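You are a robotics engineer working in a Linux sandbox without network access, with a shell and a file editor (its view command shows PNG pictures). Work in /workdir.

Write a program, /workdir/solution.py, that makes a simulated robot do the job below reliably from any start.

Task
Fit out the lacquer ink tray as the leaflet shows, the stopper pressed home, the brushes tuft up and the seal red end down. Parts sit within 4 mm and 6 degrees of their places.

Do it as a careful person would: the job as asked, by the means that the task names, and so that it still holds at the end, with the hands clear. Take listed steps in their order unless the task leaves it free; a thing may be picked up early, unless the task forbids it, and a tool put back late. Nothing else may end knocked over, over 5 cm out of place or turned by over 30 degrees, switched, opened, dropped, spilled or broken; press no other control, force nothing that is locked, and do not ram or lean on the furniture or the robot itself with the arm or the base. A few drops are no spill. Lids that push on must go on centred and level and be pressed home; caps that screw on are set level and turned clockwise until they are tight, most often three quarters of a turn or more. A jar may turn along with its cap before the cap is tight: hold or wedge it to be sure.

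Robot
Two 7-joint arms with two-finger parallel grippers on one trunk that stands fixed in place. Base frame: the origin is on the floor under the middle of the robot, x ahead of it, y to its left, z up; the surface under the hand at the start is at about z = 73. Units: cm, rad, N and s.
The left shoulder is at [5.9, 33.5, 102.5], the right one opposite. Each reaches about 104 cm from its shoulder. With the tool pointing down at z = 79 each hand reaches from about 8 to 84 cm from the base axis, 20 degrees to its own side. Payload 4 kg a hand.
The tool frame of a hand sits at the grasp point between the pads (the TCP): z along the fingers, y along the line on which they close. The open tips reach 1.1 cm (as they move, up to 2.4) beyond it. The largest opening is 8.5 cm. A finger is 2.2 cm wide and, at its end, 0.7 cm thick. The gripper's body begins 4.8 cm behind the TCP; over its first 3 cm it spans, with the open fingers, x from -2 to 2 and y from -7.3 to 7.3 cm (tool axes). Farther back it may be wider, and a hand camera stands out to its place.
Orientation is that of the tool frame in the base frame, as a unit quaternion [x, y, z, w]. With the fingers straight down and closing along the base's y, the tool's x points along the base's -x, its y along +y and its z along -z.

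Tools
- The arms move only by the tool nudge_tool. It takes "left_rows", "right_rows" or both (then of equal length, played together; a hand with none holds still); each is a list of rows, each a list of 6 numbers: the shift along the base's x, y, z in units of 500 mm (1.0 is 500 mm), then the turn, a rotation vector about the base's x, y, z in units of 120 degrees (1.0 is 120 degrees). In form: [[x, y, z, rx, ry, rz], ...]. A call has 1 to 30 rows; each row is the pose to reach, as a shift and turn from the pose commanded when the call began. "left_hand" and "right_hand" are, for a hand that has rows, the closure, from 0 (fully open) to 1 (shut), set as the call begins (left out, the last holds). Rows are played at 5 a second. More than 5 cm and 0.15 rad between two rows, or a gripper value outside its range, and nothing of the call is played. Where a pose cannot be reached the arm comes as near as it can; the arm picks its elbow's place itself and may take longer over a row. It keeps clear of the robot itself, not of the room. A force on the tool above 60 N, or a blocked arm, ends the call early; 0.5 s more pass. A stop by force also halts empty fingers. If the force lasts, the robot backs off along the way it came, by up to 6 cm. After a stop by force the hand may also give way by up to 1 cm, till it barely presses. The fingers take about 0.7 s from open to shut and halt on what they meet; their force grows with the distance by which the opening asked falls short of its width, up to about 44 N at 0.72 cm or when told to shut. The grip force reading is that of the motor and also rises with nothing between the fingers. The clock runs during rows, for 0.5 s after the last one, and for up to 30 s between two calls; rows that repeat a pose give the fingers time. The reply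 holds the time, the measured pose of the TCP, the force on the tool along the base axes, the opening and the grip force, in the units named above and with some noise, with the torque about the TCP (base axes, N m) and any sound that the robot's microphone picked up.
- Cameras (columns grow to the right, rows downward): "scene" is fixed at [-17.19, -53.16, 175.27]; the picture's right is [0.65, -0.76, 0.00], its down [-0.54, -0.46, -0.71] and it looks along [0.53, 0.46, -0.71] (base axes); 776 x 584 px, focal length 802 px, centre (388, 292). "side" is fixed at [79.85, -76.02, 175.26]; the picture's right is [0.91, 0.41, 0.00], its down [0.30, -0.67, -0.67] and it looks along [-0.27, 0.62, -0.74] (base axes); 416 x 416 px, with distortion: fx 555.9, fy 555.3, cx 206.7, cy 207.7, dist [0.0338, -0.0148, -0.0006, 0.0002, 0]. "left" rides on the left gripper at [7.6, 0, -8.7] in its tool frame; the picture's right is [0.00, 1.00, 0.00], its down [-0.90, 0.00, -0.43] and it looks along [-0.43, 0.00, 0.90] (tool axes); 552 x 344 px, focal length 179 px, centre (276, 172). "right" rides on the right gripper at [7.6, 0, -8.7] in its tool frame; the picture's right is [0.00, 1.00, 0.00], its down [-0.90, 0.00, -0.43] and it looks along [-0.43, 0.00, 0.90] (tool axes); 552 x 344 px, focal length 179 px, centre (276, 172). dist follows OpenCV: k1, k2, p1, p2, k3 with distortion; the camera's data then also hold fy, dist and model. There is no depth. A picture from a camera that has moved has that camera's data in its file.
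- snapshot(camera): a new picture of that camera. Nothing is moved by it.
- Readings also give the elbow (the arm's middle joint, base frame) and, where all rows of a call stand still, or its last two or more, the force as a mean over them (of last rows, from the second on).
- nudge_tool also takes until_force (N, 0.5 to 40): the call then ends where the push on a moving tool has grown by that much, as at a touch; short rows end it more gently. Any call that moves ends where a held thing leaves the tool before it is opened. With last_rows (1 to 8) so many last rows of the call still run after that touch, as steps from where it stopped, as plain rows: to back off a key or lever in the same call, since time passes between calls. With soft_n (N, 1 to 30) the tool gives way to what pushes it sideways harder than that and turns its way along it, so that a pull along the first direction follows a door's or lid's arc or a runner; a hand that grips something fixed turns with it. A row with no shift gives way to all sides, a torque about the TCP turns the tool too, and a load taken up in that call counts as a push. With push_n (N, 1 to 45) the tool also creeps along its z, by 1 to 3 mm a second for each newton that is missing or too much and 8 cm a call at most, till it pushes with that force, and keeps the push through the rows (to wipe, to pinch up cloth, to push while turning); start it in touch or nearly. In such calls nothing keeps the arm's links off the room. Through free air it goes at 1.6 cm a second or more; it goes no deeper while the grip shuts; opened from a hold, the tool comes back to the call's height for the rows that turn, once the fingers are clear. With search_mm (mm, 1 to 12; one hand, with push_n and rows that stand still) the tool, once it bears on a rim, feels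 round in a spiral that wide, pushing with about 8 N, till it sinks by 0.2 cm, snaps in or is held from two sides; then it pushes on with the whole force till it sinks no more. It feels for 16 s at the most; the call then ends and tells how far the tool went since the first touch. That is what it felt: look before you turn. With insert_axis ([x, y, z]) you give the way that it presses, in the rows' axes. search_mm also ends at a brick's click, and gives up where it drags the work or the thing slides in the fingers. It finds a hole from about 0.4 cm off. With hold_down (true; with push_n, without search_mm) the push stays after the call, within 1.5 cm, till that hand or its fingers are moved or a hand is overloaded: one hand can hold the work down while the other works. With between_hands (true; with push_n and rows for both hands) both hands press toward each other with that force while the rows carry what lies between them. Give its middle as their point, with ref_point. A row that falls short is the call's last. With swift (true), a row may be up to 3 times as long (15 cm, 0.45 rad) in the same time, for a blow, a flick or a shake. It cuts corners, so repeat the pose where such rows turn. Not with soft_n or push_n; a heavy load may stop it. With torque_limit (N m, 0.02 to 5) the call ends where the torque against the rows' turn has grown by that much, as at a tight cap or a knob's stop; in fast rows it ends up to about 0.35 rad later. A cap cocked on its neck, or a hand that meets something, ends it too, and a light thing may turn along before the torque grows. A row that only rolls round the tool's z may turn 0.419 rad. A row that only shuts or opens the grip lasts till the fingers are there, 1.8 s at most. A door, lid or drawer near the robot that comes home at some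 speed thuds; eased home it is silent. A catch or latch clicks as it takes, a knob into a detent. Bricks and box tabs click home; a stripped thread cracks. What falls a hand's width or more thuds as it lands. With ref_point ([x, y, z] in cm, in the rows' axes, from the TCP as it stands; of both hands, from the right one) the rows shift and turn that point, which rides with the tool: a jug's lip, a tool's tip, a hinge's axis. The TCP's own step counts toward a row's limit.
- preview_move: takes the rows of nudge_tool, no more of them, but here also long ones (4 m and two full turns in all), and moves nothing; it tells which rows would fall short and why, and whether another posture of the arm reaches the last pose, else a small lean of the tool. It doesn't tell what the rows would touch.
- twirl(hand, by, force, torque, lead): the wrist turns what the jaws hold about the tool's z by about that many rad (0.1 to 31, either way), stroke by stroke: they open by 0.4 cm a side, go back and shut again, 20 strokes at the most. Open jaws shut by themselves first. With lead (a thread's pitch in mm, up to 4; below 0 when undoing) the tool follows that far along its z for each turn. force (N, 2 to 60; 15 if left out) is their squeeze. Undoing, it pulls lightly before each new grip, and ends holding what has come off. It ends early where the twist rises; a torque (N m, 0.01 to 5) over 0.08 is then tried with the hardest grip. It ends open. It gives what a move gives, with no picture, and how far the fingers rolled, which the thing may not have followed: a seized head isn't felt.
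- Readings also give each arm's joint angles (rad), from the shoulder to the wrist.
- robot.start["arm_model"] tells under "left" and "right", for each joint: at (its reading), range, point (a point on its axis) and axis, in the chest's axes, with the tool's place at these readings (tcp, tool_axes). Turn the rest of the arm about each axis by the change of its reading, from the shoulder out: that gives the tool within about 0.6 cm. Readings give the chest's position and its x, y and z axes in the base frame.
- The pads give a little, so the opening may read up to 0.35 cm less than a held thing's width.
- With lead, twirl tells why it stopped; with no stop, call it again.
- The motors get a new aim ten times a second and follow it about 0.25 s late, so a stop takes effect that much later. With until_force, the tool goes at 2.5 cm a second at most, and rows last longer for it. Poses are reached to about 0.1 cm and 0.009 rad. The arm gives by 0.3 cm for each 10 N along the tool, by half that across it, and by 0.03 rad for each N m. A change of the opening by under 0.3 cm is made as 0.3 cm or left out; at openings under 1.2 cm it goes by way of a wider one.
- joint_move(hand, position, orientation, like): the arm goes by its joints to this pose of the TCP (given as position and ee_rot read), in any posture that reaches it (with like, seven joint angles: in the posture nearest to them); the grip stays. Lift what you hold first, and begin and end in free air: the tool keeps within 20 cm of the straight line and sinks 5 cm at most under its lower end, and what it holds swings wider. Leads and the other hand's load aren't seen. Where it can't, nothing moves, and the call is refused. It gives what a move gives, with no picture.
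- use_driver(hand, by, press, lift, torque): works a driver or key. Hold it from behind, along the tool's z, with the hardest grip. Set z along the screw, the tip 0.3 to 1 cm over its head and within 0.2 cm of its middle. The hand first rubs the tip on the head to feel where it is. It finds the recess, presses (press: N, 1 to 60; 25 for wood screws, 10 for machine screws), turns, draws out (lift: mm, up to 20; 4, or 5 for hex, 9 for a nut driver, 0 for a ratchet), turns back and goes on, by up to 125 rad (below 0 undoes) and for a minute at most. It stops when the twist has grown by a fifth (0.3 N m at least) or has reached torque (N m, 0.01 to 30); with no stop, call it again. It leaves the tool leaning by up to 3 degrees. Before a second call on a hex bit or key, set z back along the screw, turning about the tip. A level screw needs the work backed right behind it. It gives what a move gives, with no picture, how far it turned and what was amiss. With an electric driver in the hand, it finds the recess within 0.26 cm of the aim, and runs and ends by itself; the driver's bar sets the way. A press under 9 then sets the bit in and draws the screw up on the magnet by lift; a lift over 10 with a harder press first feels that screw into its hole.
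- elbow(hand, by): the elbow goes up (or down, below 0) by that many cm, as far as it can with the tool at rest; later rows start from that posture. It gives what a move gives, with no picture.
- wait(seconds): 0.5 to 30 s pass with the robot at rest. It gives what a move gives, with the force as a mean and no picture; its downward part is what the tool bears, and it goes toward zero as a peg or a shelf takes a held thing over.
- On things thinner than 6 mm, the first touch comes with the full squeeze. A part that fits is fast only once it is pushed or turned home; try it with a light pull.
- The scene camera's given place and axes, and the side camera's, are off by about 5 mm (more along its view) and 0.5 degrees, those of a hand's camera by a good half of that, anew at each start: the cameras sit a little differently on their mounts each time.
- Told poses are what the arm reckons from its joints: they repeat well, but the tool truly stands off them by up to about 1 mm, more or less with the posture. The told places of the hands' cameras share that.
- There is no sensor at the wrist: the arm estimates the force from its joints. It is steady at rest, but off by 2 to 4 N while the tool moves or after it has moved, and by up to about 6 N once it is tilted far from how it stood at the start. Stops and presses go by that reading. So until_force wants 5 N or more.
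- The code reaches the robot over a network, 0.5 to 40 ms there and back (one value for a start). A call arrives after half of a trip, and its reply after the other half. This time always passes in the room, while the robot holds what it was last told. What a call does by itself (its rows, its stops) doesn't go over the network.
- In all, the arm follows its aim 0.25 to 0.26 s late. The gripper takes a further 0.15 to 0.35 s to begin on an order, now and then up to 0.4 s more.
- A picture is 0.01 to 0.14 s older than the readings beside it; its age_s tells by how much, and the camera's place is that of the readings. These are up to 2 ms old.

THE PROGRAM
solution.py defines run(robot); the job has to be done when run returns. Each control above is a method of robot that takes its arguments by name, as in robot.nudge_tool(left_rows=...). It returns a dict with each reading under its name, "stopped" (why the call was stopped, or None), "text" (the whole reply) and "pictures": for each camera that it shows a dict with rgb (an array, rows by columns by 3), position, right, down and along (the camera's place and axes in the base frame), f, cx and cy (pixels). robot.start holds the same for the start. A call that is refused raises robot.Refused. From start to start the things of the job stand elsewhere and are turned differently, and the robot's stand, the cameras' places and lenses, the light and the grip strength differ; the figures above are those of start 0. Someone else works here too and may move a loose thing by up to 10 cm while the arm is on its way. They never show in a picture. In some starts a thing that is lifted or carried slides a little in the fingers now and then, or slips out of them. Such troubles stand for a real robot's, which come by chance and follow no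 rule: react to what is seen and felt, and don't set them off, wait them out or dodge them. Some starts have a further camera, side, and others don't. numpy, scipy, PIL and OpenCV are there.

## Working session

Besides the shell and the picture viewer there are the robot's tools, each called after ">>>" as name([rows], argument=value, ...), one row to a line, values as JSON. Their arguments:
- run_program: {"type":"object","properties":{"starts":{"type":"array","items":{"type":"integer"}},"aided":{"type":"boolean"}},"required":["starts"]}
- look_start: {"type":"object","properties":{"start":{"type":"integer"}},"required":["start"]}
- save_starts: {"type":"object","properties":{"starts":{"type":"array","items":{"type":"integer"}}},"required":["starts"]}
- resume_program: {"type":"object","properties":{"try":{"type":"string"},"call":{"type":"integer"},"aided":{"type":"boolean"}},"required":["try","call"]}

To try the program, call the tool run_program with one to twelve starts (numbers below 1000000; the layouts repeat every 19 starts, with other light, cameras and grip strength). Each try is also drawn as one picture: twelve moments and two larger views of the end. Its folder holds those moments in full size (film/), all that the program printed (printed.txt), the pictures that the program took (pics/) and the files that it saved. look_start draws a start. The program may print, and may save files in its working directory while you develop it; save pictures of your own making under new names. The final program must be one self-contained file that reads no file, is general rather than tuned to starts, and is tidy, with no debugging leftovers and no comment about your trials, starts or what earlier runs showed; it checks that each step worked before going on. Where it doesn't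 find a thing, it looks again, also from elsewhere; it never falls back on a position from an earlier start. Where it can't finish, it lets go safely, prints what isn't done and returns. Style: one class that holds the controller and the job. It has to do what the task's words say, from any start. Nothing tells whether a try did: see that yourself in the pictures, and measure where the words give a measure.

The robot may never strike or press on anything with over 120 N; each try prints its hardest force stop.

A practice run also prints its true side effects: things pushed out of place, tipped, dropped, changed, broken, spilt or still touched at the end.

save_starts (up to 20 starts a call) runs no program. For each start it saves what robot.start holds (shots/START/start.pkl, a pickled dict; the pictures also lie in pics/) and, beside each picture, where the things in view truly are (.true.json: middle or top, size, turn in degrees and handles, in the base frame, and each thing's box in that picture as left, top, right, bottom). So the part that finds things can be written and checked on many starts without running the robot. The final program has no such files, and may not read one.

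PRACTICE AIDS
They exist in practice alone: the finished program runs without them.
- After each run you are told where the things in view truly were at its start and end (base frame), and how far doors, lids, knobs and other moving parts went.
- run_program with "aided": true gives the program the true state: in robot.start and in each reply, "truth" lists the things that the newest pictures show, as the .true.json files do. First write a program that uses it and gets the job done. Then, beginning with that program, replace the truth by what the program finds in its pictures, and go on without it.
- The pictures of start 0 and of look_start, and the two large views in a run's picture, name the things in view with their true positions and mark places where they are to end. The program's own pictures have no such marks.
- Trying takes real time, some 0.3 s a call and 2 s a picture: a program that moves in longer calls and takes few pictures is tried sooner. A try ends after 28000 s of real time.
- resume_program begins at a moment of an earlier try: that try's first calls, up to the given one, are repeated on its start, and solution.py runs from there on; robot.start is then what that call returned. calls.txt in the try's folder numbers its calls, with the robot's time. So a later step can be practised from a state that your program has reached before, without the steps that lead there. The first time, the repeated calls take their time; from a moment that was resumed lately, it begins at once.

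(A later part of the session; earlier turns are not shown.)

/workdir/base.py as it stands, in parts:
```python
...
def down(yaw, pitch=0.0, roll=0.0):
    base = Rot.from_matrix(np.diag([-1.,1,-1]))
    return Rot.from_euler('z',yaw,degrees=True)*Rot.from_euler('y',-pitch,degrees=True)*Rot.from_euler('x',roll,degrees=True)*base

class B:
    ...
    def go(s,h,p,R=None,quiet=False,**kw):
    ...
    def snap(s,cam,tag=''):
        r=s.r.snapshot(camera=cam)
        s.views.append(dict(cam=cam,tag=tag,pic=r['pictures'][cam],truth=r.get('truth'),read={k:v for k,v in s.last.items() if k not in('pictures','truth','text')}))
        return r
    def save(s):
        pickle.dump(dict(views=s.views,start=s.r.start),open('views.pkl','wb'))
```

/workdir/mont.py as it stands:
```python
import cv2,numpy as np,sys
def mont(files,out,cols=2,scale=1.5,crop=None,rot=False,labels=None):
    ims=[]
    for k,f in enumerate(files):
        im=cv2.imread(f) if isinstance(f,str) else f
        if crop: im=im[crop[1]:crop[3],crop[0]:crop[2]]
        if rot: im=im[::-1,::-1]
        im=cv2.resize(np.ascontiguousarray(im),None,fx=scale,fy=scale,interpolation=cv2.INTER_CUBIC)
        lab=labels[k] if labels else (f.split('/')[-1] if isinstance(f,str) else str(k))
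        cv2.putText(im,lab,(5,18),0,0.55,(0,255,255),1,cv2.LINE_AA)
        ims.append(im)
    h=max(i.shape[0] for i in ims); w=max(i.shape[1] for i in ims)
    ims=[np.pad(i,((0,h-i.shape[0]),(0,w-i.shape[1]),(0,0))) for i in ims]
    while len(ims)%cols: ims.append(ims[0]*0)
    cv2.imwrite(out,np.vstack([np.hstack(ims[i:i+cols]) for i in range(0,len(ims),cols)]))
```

```bash
cd /workdir; head -32 runs/004_start1/printed.txt | cut -c1-600; python3 -c "
from mont import *
import pickle
V=pickle.load(open('runs/004_start1/views.pkl','rb'))['views']
for i,v in enumerate(V): print(i,v['cam'],v['tag'],v['pic']['position'],v['pic']['along'],v['pic']['age_s'])
P=[v['pic']['rgb'][:,:,::-1] for v in V if v['cam']=='right']
mont(P,'v/a.png',3,1.6,crop=(120,0,430,344),rot=False)
"
```

```text
right [ 35. -45. 104.] [0.02 0.   0.  ] [0.    0.004 0.   ] None [-1.573, 0.487, -1.681, 1.82, 0.492, 1.4, 2.929] 8.51
left [50.  2. 90.] [ 0.03 -0.01 -0.03] [0. 0. 0.] None [0.379, 0.712, -0.419, 1.375, 0.3, 1.119, 2.304] 8.51
left [50.  2. 82.] [-0.07  0.   -0.01] [0.    0.002 0.   ] None [0.401, 0.81, -0.37, 1.468, 0.333, 0.927, 2.274] 8.51
left [46.  5. 84.] [0.09 0.03 0.07] [-0.002 -0.001 -0.005] None [0.599, 0.649, -0.01, 1.653, 0.007, 0.838, 1.138] 8.51
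left [42.  2. 88.] [-0.04 -0.05  0.04] [-0.002  0.002  0.003] None [0.955, 0.579, 0.379, 1.667, -0.257, 0.946, -0.134] 8.51
left [46.  8. 84.] [ 0.03  0.05 -0.06] [-0.     0.003  0.002] None [0.024, 0.63, -0.377, 1.916, -0.398, 0.525, 1.585] 8.51
left [49.  2. 82.] [-0.07  0.03 -0.06] [0.    0.001 0.002] None [0.291, 1.096, -0.541, 0.998, 0.216, 1.492, 2.433] 8.51
left [49.  6. 84.] [ 0.03 -0.03  0.08] [-0.001 -0.004  0.001] None [-0.182, 0.799, -0.784, 1.791, 0.243, 0.553, 2.569] 8.51
left [44.  2. 82.] [-0.02 -0.01 -0.01] [ 0.003  0.001 -0.003] None [1.07, 0.609, 0.251, 2.011, 0.651, 0.316, 1.663] 8.51
left [44.  2. 82.] [-0.02 -0.01 -0.01] [ 0.003  0.001 -0.003] None [1.07, 0.609, 0.251, 2.011, 0.651, 0.316, 1.663] 6.44
left [44.  2. 82.] [ 0.08  0.02 -0.02] [-0.005 -0.001  0.005] None [1.077, 0.609, 0.264, 2.016, 0.653, 0.304, 1.651] 6.44
left [44.  2. 82.] [-0.01 -0.02  0.01] [ 0.003  0.001 -0.003] None [1.07, 0.609, 0.251, 2.011, 0.651, 0.316, 1.663] 4.23
left [44.  2. 82.] [-0.03  0.05 -0.01] [-0.003 -0.001  0.003] None [1.077, 0.607, 0.26, 2.018, 0.653, 0.307, 1.651] 4.23
left [44.  2. 82.] [ 0.01 -0.04  0.  ] [-0.002 -0.001  0.002] None [1.075, 0.609, 0.258, 2.014, 0.653, 0.309, 1.653] 2.13
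left [44.  2. 82.] [ 0.02 -0.05  0.01] [ 0.006  0.003 -0.007] None [1.065, 0.609, 0.246, 2.009, 0.651, 0.321, 1.667] 2.13
left [44.  2. 82.] [-0.03  0.05  0.  ] [-0.003 -0.001  0.003] None [1.075, 0.607, 0.26, 2.018, 0.654, 0.307, 1.651] 0.0
left [44.  2. 82.] [ 0.02 -0.05 -0.01] [-0.003 -0.001  0.003] None [1.075, 0.609, 0.258, 2.014, 0.653, 0.309, 1.653] 0.0
left [44.  2. 82.] [0.01 0.04 0.  ] [ 0.005  0.001 -0.003] None [1.066, 0.607, 0.248, 2.011, 0.653, 0.319, 1.663] 8.51
left [44.  2. 82.] [0.01 0.04 0.  ] [ 0.005  0.001 -0.003] None [1.066, 0.607, 0.248, 2.011, 0.653, 0.319, 1.663] 8.51
left [42. 20. 98.] [-0.07 -0.04  0.07] [-0.006  0.     0.008] None [0.166, 0.255, -0.22, 1.792, 0.056, 1.098, 2.731] 8.51
right [ 42. -30. 104.] [-0.05  0.05 -0.06] [ 0.    -0.004 -0.002] None [-0.899, 0.497, -1.463, 1.7, 0.503, 1.403, 2.501] 8.51
{'stopped': None, 'text': 'right hand would fall short: row 1, 2 (row 1: joint 6, 7 at its end (1 is at the shoulder); short by 0.2 cm and 0.192 rad; no clear posture reaches the last pose from here)', 'right hand would fall short': 'row 1, 2 (row 1: joint 6, 7 at its end (1 is at the shoulder); short by 0.2 cm and 0.192 rad; no clear posture reaches the last pose from here)', 'truth': [{'name': 'short divider', 'centre': [60.0, 2.0, 74.6], 'size': [12.8, 0.6, 1.4], 'yaw': -90.0, 'tilt': 0, 'foot_top_z': [73.9, 75.3]}, {'name': 'long divider', 'centre': [64.0, 2.0, 74.6], 'size': [18.0, 0.6, 1
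{'stopped': None, 'text': 'every row is in reach', 'every row is in reach': '', 'truth': [{'name': 'short divider', 'centre': [60.0, 2.0, 74.6], 'size': [12.8, 0.6, 1.4], 'yaw': -90.0, 'tilt': 0, 'foot_top_z': [73.9, 75.3]}, {'name': 'long divider', 'centre': [64.0, 2.0, 74.6], 'size': [18.0, 0.6, 1.4], 'yaw': -90.0, 'tilt': 0, 'foot_top_z': [73.9, 75.3]}, {'name': 'purple inkstone', 'centre': [42.5, 18.5, 75.1], 'size': [5.6, 10.6, 2.5], 'yaw': -90.0, 'tilt': 0, 'foot_top_z': [73.9, 76.4]}, {'name': 'ink stick rest', 'centre': [38.4, 31.5, 75.1], 'size': [5.6, 10.6, 2.4], 'yaw': 82.0, 'tilt':
right [ 42.  -8. 106.] [-0.02 -0.08  0.1 ] [0.001 0.002 0.004] None [-0.93, 1.107, -1.676, 1.998, 0.201, 0.592, 2.613] 8.51
t: 40.5
left_position: [41.93, 19.97, 98.07]
left_ee_rot: [-0.004, 1.0, -0.003, 0.0]
left_force: [-0.4, 0.6, 0.4]
left_mean force: [-0.38, 0.61, 0.41]
left_ft_torque: [-0.09, 0.1, -0.11]
left_finger_gap: 8.51
left_finger_force: 0.0
0 left cal [42.44  2.07 98.67] [ 4.305e-01  8.000e-04 -9.026e-01] 0.035
1 left cal [42.35  2.07 90.71] [ 0.4304  0.0011 -0.9027] 0.028
2 left cal [44.77 -2.41 92.79] [ 0.0788  0.4219 -0.9033] 0.028
3 left cal [49.24 -0.59 96.71] [-0.4064  0.1448 -0.9021] 0.051
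4 left cal [46.11  4.84 95.04] [-0.0023  0.0088 -1.    ] 0.041
5 left cal [45.75  2.08 93.05] [ 7.e-03  6.e-04 -1.e+00] 0.04
6 left cal [41.42  9.69 91.89] [ 0.4339 -0.3826 -0.8157] 0.042
7 left cal [33.45  2.06 86.65] [ 7.711e-01  3.000e-04 -6.367e-01] 0.05
8 left grip0.25 [33.53  2.04 86.6 ] [ 0.7738  0.002  -0.6334] 0.028
9 left grip0.50 [33.43  2.09 86.65] [ 0.7725  0.0012 -0.635 ] 0.039
10 left grip0.75 [33.51  2.05 86.71] [ 7.701e-01 -5.000e-04 -6.380e-01] 0.051
11 left grip1.00 [33.48  2.   86.66] [ 0.7727  0.0014 -0.6348] 0.039
12 left grip0.00 [33.49  2.09 86.66] [ 7.704e-01  6.000e-04 -6.376e-01] 0.05
13 right prof [ 34.34 -16.02 109.8 ] [ 0.4267  0.8181 -0.3857] 0.054
14 scene prof [  7.32  64.93 145.15] [ 0.3298 -0.6467 -0.6877] 0.026
15 right prof [ 34.34 -16.02 109.8 ] [ 0.4267  0.8181 -0.3857] 0.027
16 scene prof [  7.32  64.93 145.15] [ 0.3298 -0.6467 -0.6877] 0.032
17 right prof [ 34.34 -16.02 109.8 ] [ 0.4267  0.8181 -0.3857] 0.035
18 scene prof [  7.32  64.93 145.15] [ 0.3298 -0.6467 -0.6877] 0.041
19 right prof [ 34.34 -16.02 109.8 ] [ 0.4267  0.8181 -0.3857] 0.052
20 scene prof [  7.32  64.93 145.15] [ 0.3298 -0.6467 -0.6877] 0.023
21 right prof [ 34.34 -16.02 109.8 ] [ 0.4267  0.818  -0.3857] 0.035
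22 scene prof [  7.32  64.93 145.15] [ 0.3298 -0.6467 -0.6877] 0.05
23 right prof [ 34.34 -16.02 109.8 ] [ 0.4267  0.818  -0.3857] 0.043
24 scene prof [  7.32  64.93 145.15] [ 0.3298 -0.6467 -0.6877] 0.025
25 right prof [ 34.34 -16.02 109.8 ] [ 0.4267  0.8181 -0.3857] 0.029
26 right prof [ 34.34 -16.02 109.8 ] [ 0.4267  0.818  -0.3857] 0.051
```

View /workdir/v/a.png

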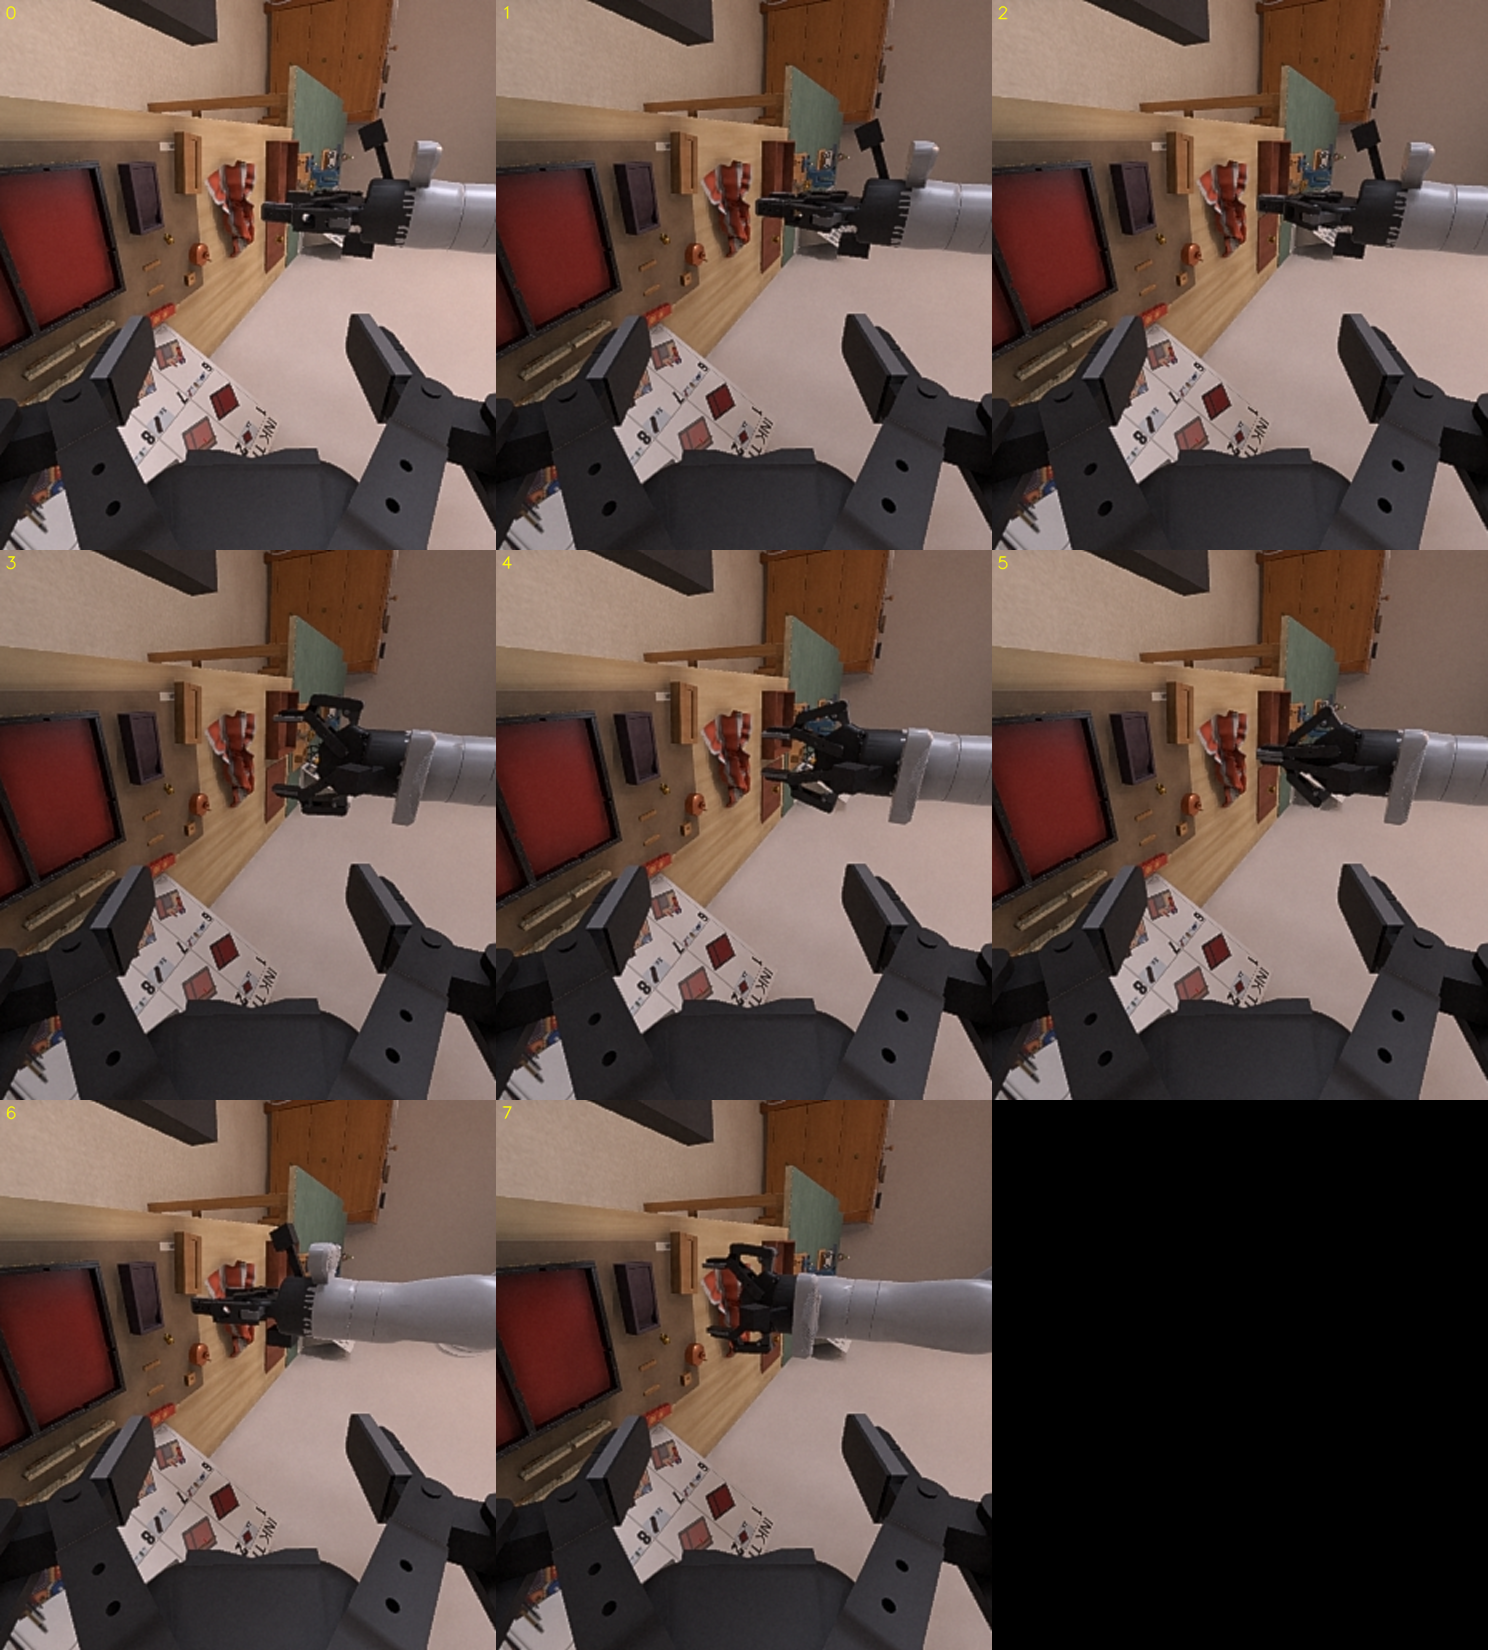

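```bash
cd /workdir; cat > util.py <<'EOF'
import numpy as np, cv2, pickle
from scipy.spatial.transform import Rotation as Rot
def proj(pic,P):
    d=P-pic['position']; z=d@pic['along']
    return np.stack([pic['cx']+pic['f']*(d@pic['right'])/z,pic['cy']+pic['f']*(d@pic['down'])/z],-1)
def rect(pic,o,a,b,ra,rb,s=30,grid=1,off=-0.5,gain=1.0):
    A,Bq=np.meshgrid(np.arange(ra[0],ra[1],1/s),np.arange(rb[0],rb[1],1/s))
    P=np.array(o)+A[...,None]*np.array(a)+Bq[...,None]*np.array(b)
    u=(proj(pic,P)+off).astype(np.float32)
    im=cv2.remap(np.ascontiguousarray(pic['rgb'][:,:,::-1]),u[...,0],u[...,1],cv2.INTER_CUBIC)
    if gain!=1: im=(255*(im/255.)**gain).astype(np.uint8)
    if grid:
        ov=im.copy()
        for x in np.arange(np.ceil(ra[0]/grid)*grid,ra[1],grid):
            X=int(round((x-ra[0])*s)); cv2.line(ov,(X,0),(X,im.shape[0]),(0,255,0),1); cv2.putText(im,'%g'%x,(X+1,im.shape[0]-3),0,0.35,(0,255,255),1)
        for y in np.arange(np.ceil(rb[0]/grid)*grid,rb[1],grid):
            Y=int(round((y-rb[0])*s)); cv2.line(ov,(0,Y),(im.shape[1],Y),(0,255,0),1); cv2.putText(im,'%g'%y,(1,Y-1),0,0.35,(0,255,255),1)
        im=cv2.addWeighted(im,0.8,ov,0.2,0)
    return im
EOF
python3 -c "
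from mont import *
from util import *
V=pickle.load(open('runs/004_start1/views.pkl','rb'))['views']
ims=[]
for i,ax in ((13,0),(17,0),(19,1),(21,1),(23,1)):
    v=V[i]; p=np.array(v['read']['left_position']); R=Rot.from_quat(v['read']['left_ee_rot']).as_matrix()
    ims.append(rect(v['pic'],p,R[:,ax],R[:,2],(-11,12),(-22,4),s=22,grid=2,gain=0.6))
mont(ims,'v/a.png',3,1)
"
```

```text
(no output)
```

View /workdir/v/a.png

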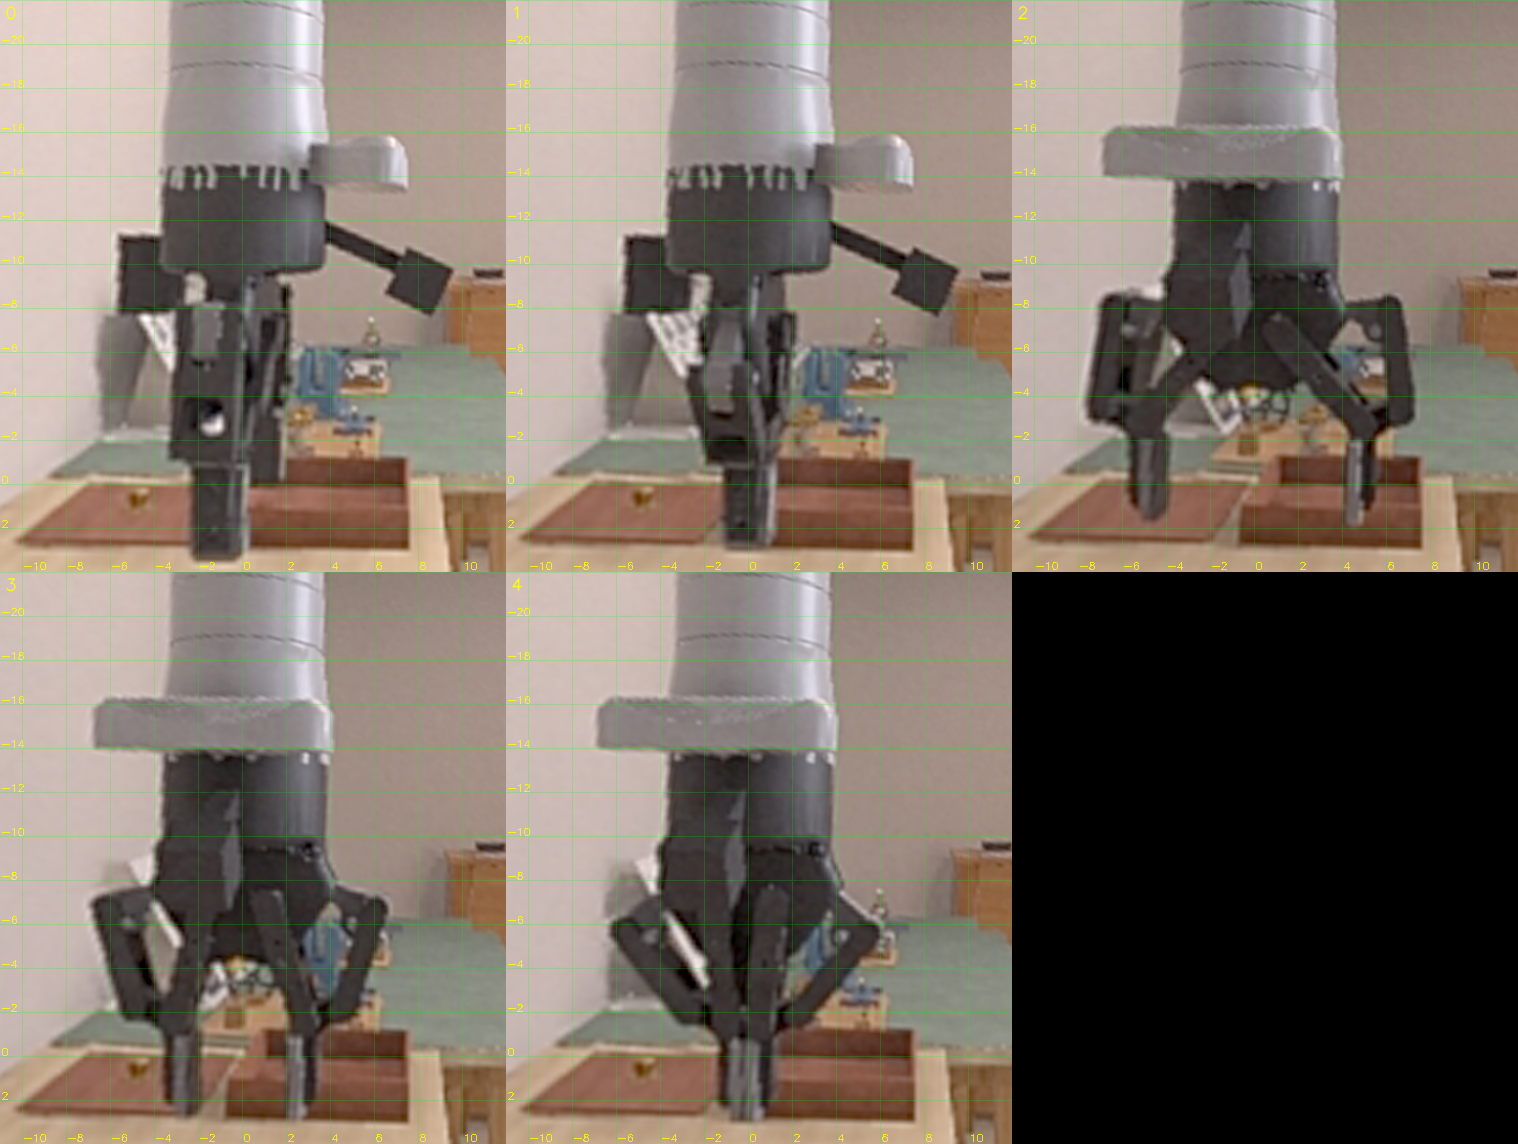

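```bash
cd /workdir; python3 -c "
from mont import *
from util import *
V=pickle.load(open('runs/004_start1/views.pkl','rb'))['views']
L=lambda i:(lambda r:list(r['pictures'].values())[0])(pickle.load(open(f'runs/003_start1/l_{i}.pkl','rb')))
X=[0,-1,0];Y=[-1,0,0]
ims=[rect(V[5]['pic'],[46,2,75.9],X,Y,(-10,10),(-10.5,10.5),s=38,gain=0.55),
 rect(L(20),[45,-13,77.5],X,Y,(-3,3),(-10.5,10.5),s=38,gain=0.55),
 rect(L(18),[42.5,18.5,76.4],X,Y,(-3.5,3.5),(-10.5,10.5),s=38,gain=0.55),
 ]
a=np.radians(82);u=np.array([np.cos(a),np.sin(a),0]);w=np.array([np.sin(a),-np.cos(a),0])
ims.append(rect(L(19),[38.4,31.5,76.3],u,w,(-3.5,3.5),(-10.5,10.5),s=38,gain=0.8))
cv2.imwrite('v/a.png',np.hstack(ims))
"
```

```text
(no output)
```

View /workdir/v/a.png

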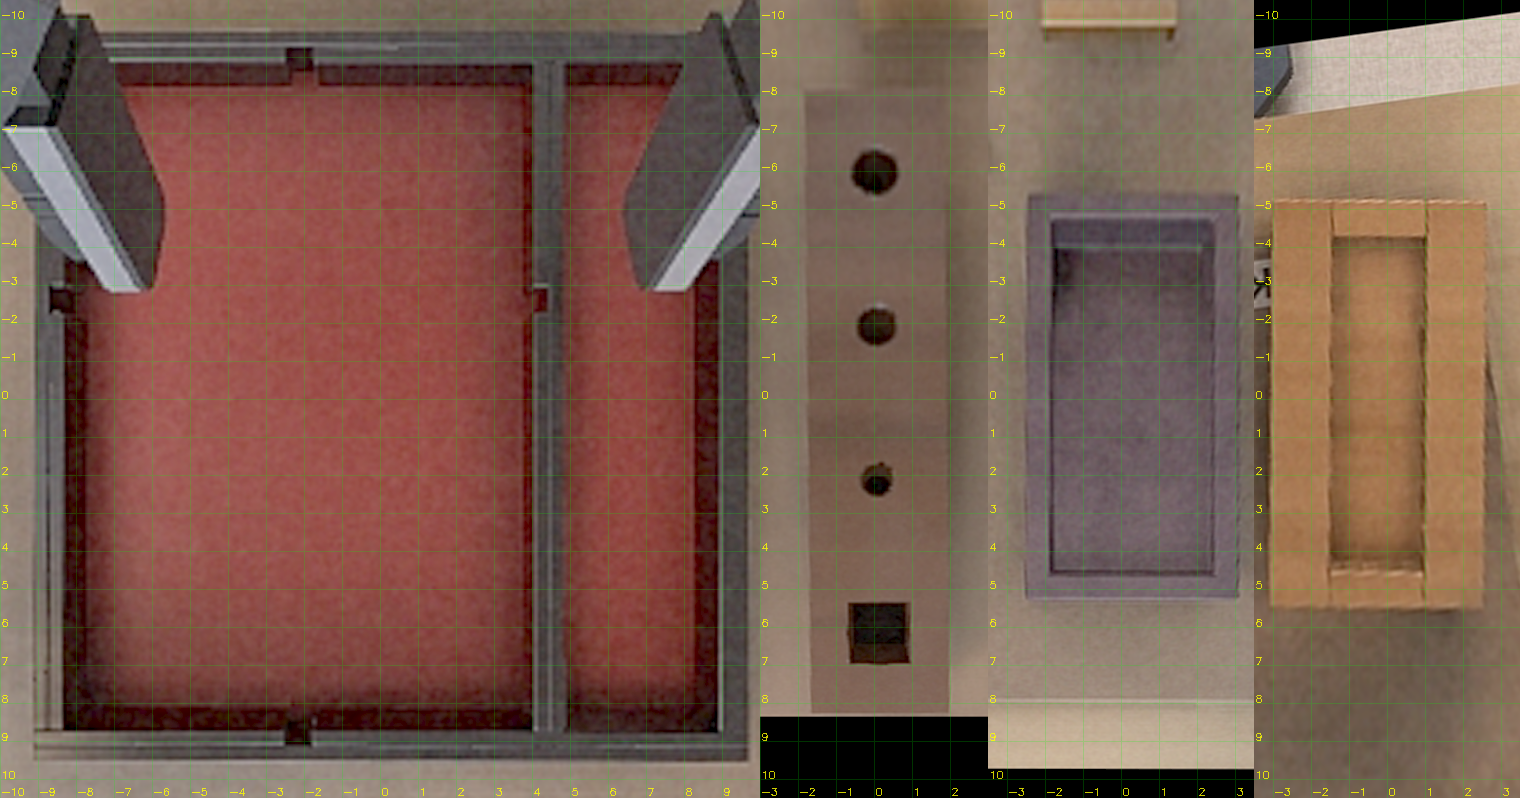

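```bash
cd /workdir; cat base.py > solution.py; cat >> solution.py <<'EOF'
def reach(h,p,R):
    S=np.array([6,33.3 if h=='left' else -33.3,102.5]); p=np.array(p,float)
    while np.linalg.norm(p-31*R.as_matrix()[:,2]-S)>70:
        d=(S-p)*[1,1,0]; p+=d/np.linalg.norm(d)*0.5
    return p
def run(robot):
    b=B(robot)
    tr={t['name']:t for t in robot.start['truth']}
    T=np.array(tr['ink kit board']['centre'])*[1,1,0]-[4,0,0]
    for h,o,s in (('left','right',1),('right','left',-1)):
        b.go(o,[32,-s*45,104],down(0),quiet=True)
        for dx,dy,z,pit in ((0,28,98,0),(15,28,98,0),(15,12,98,0),(0,10,98,0)):
            R=down(0,pit); b.go(h,reach(h,T+[dx,s*dy,z],R),R,quiet=True); b.snap(h,'survey')
        for p,R in (([3,0,85],down(0)),([0,s*3,85],down(s*90)),([-3,0,86],down(s*170)),([0,s*3,84],down(s*80,-20)),([-2,0,83],down(0,20))):
            b.go(h,reach(h,T+p,R),R); b.snap(h,'cal')
        b.go(h,reach(h,T+[0,0,100],down(0)),down(0),quiet=True)
    b.save()
EOF
```

```text
(no output)
```

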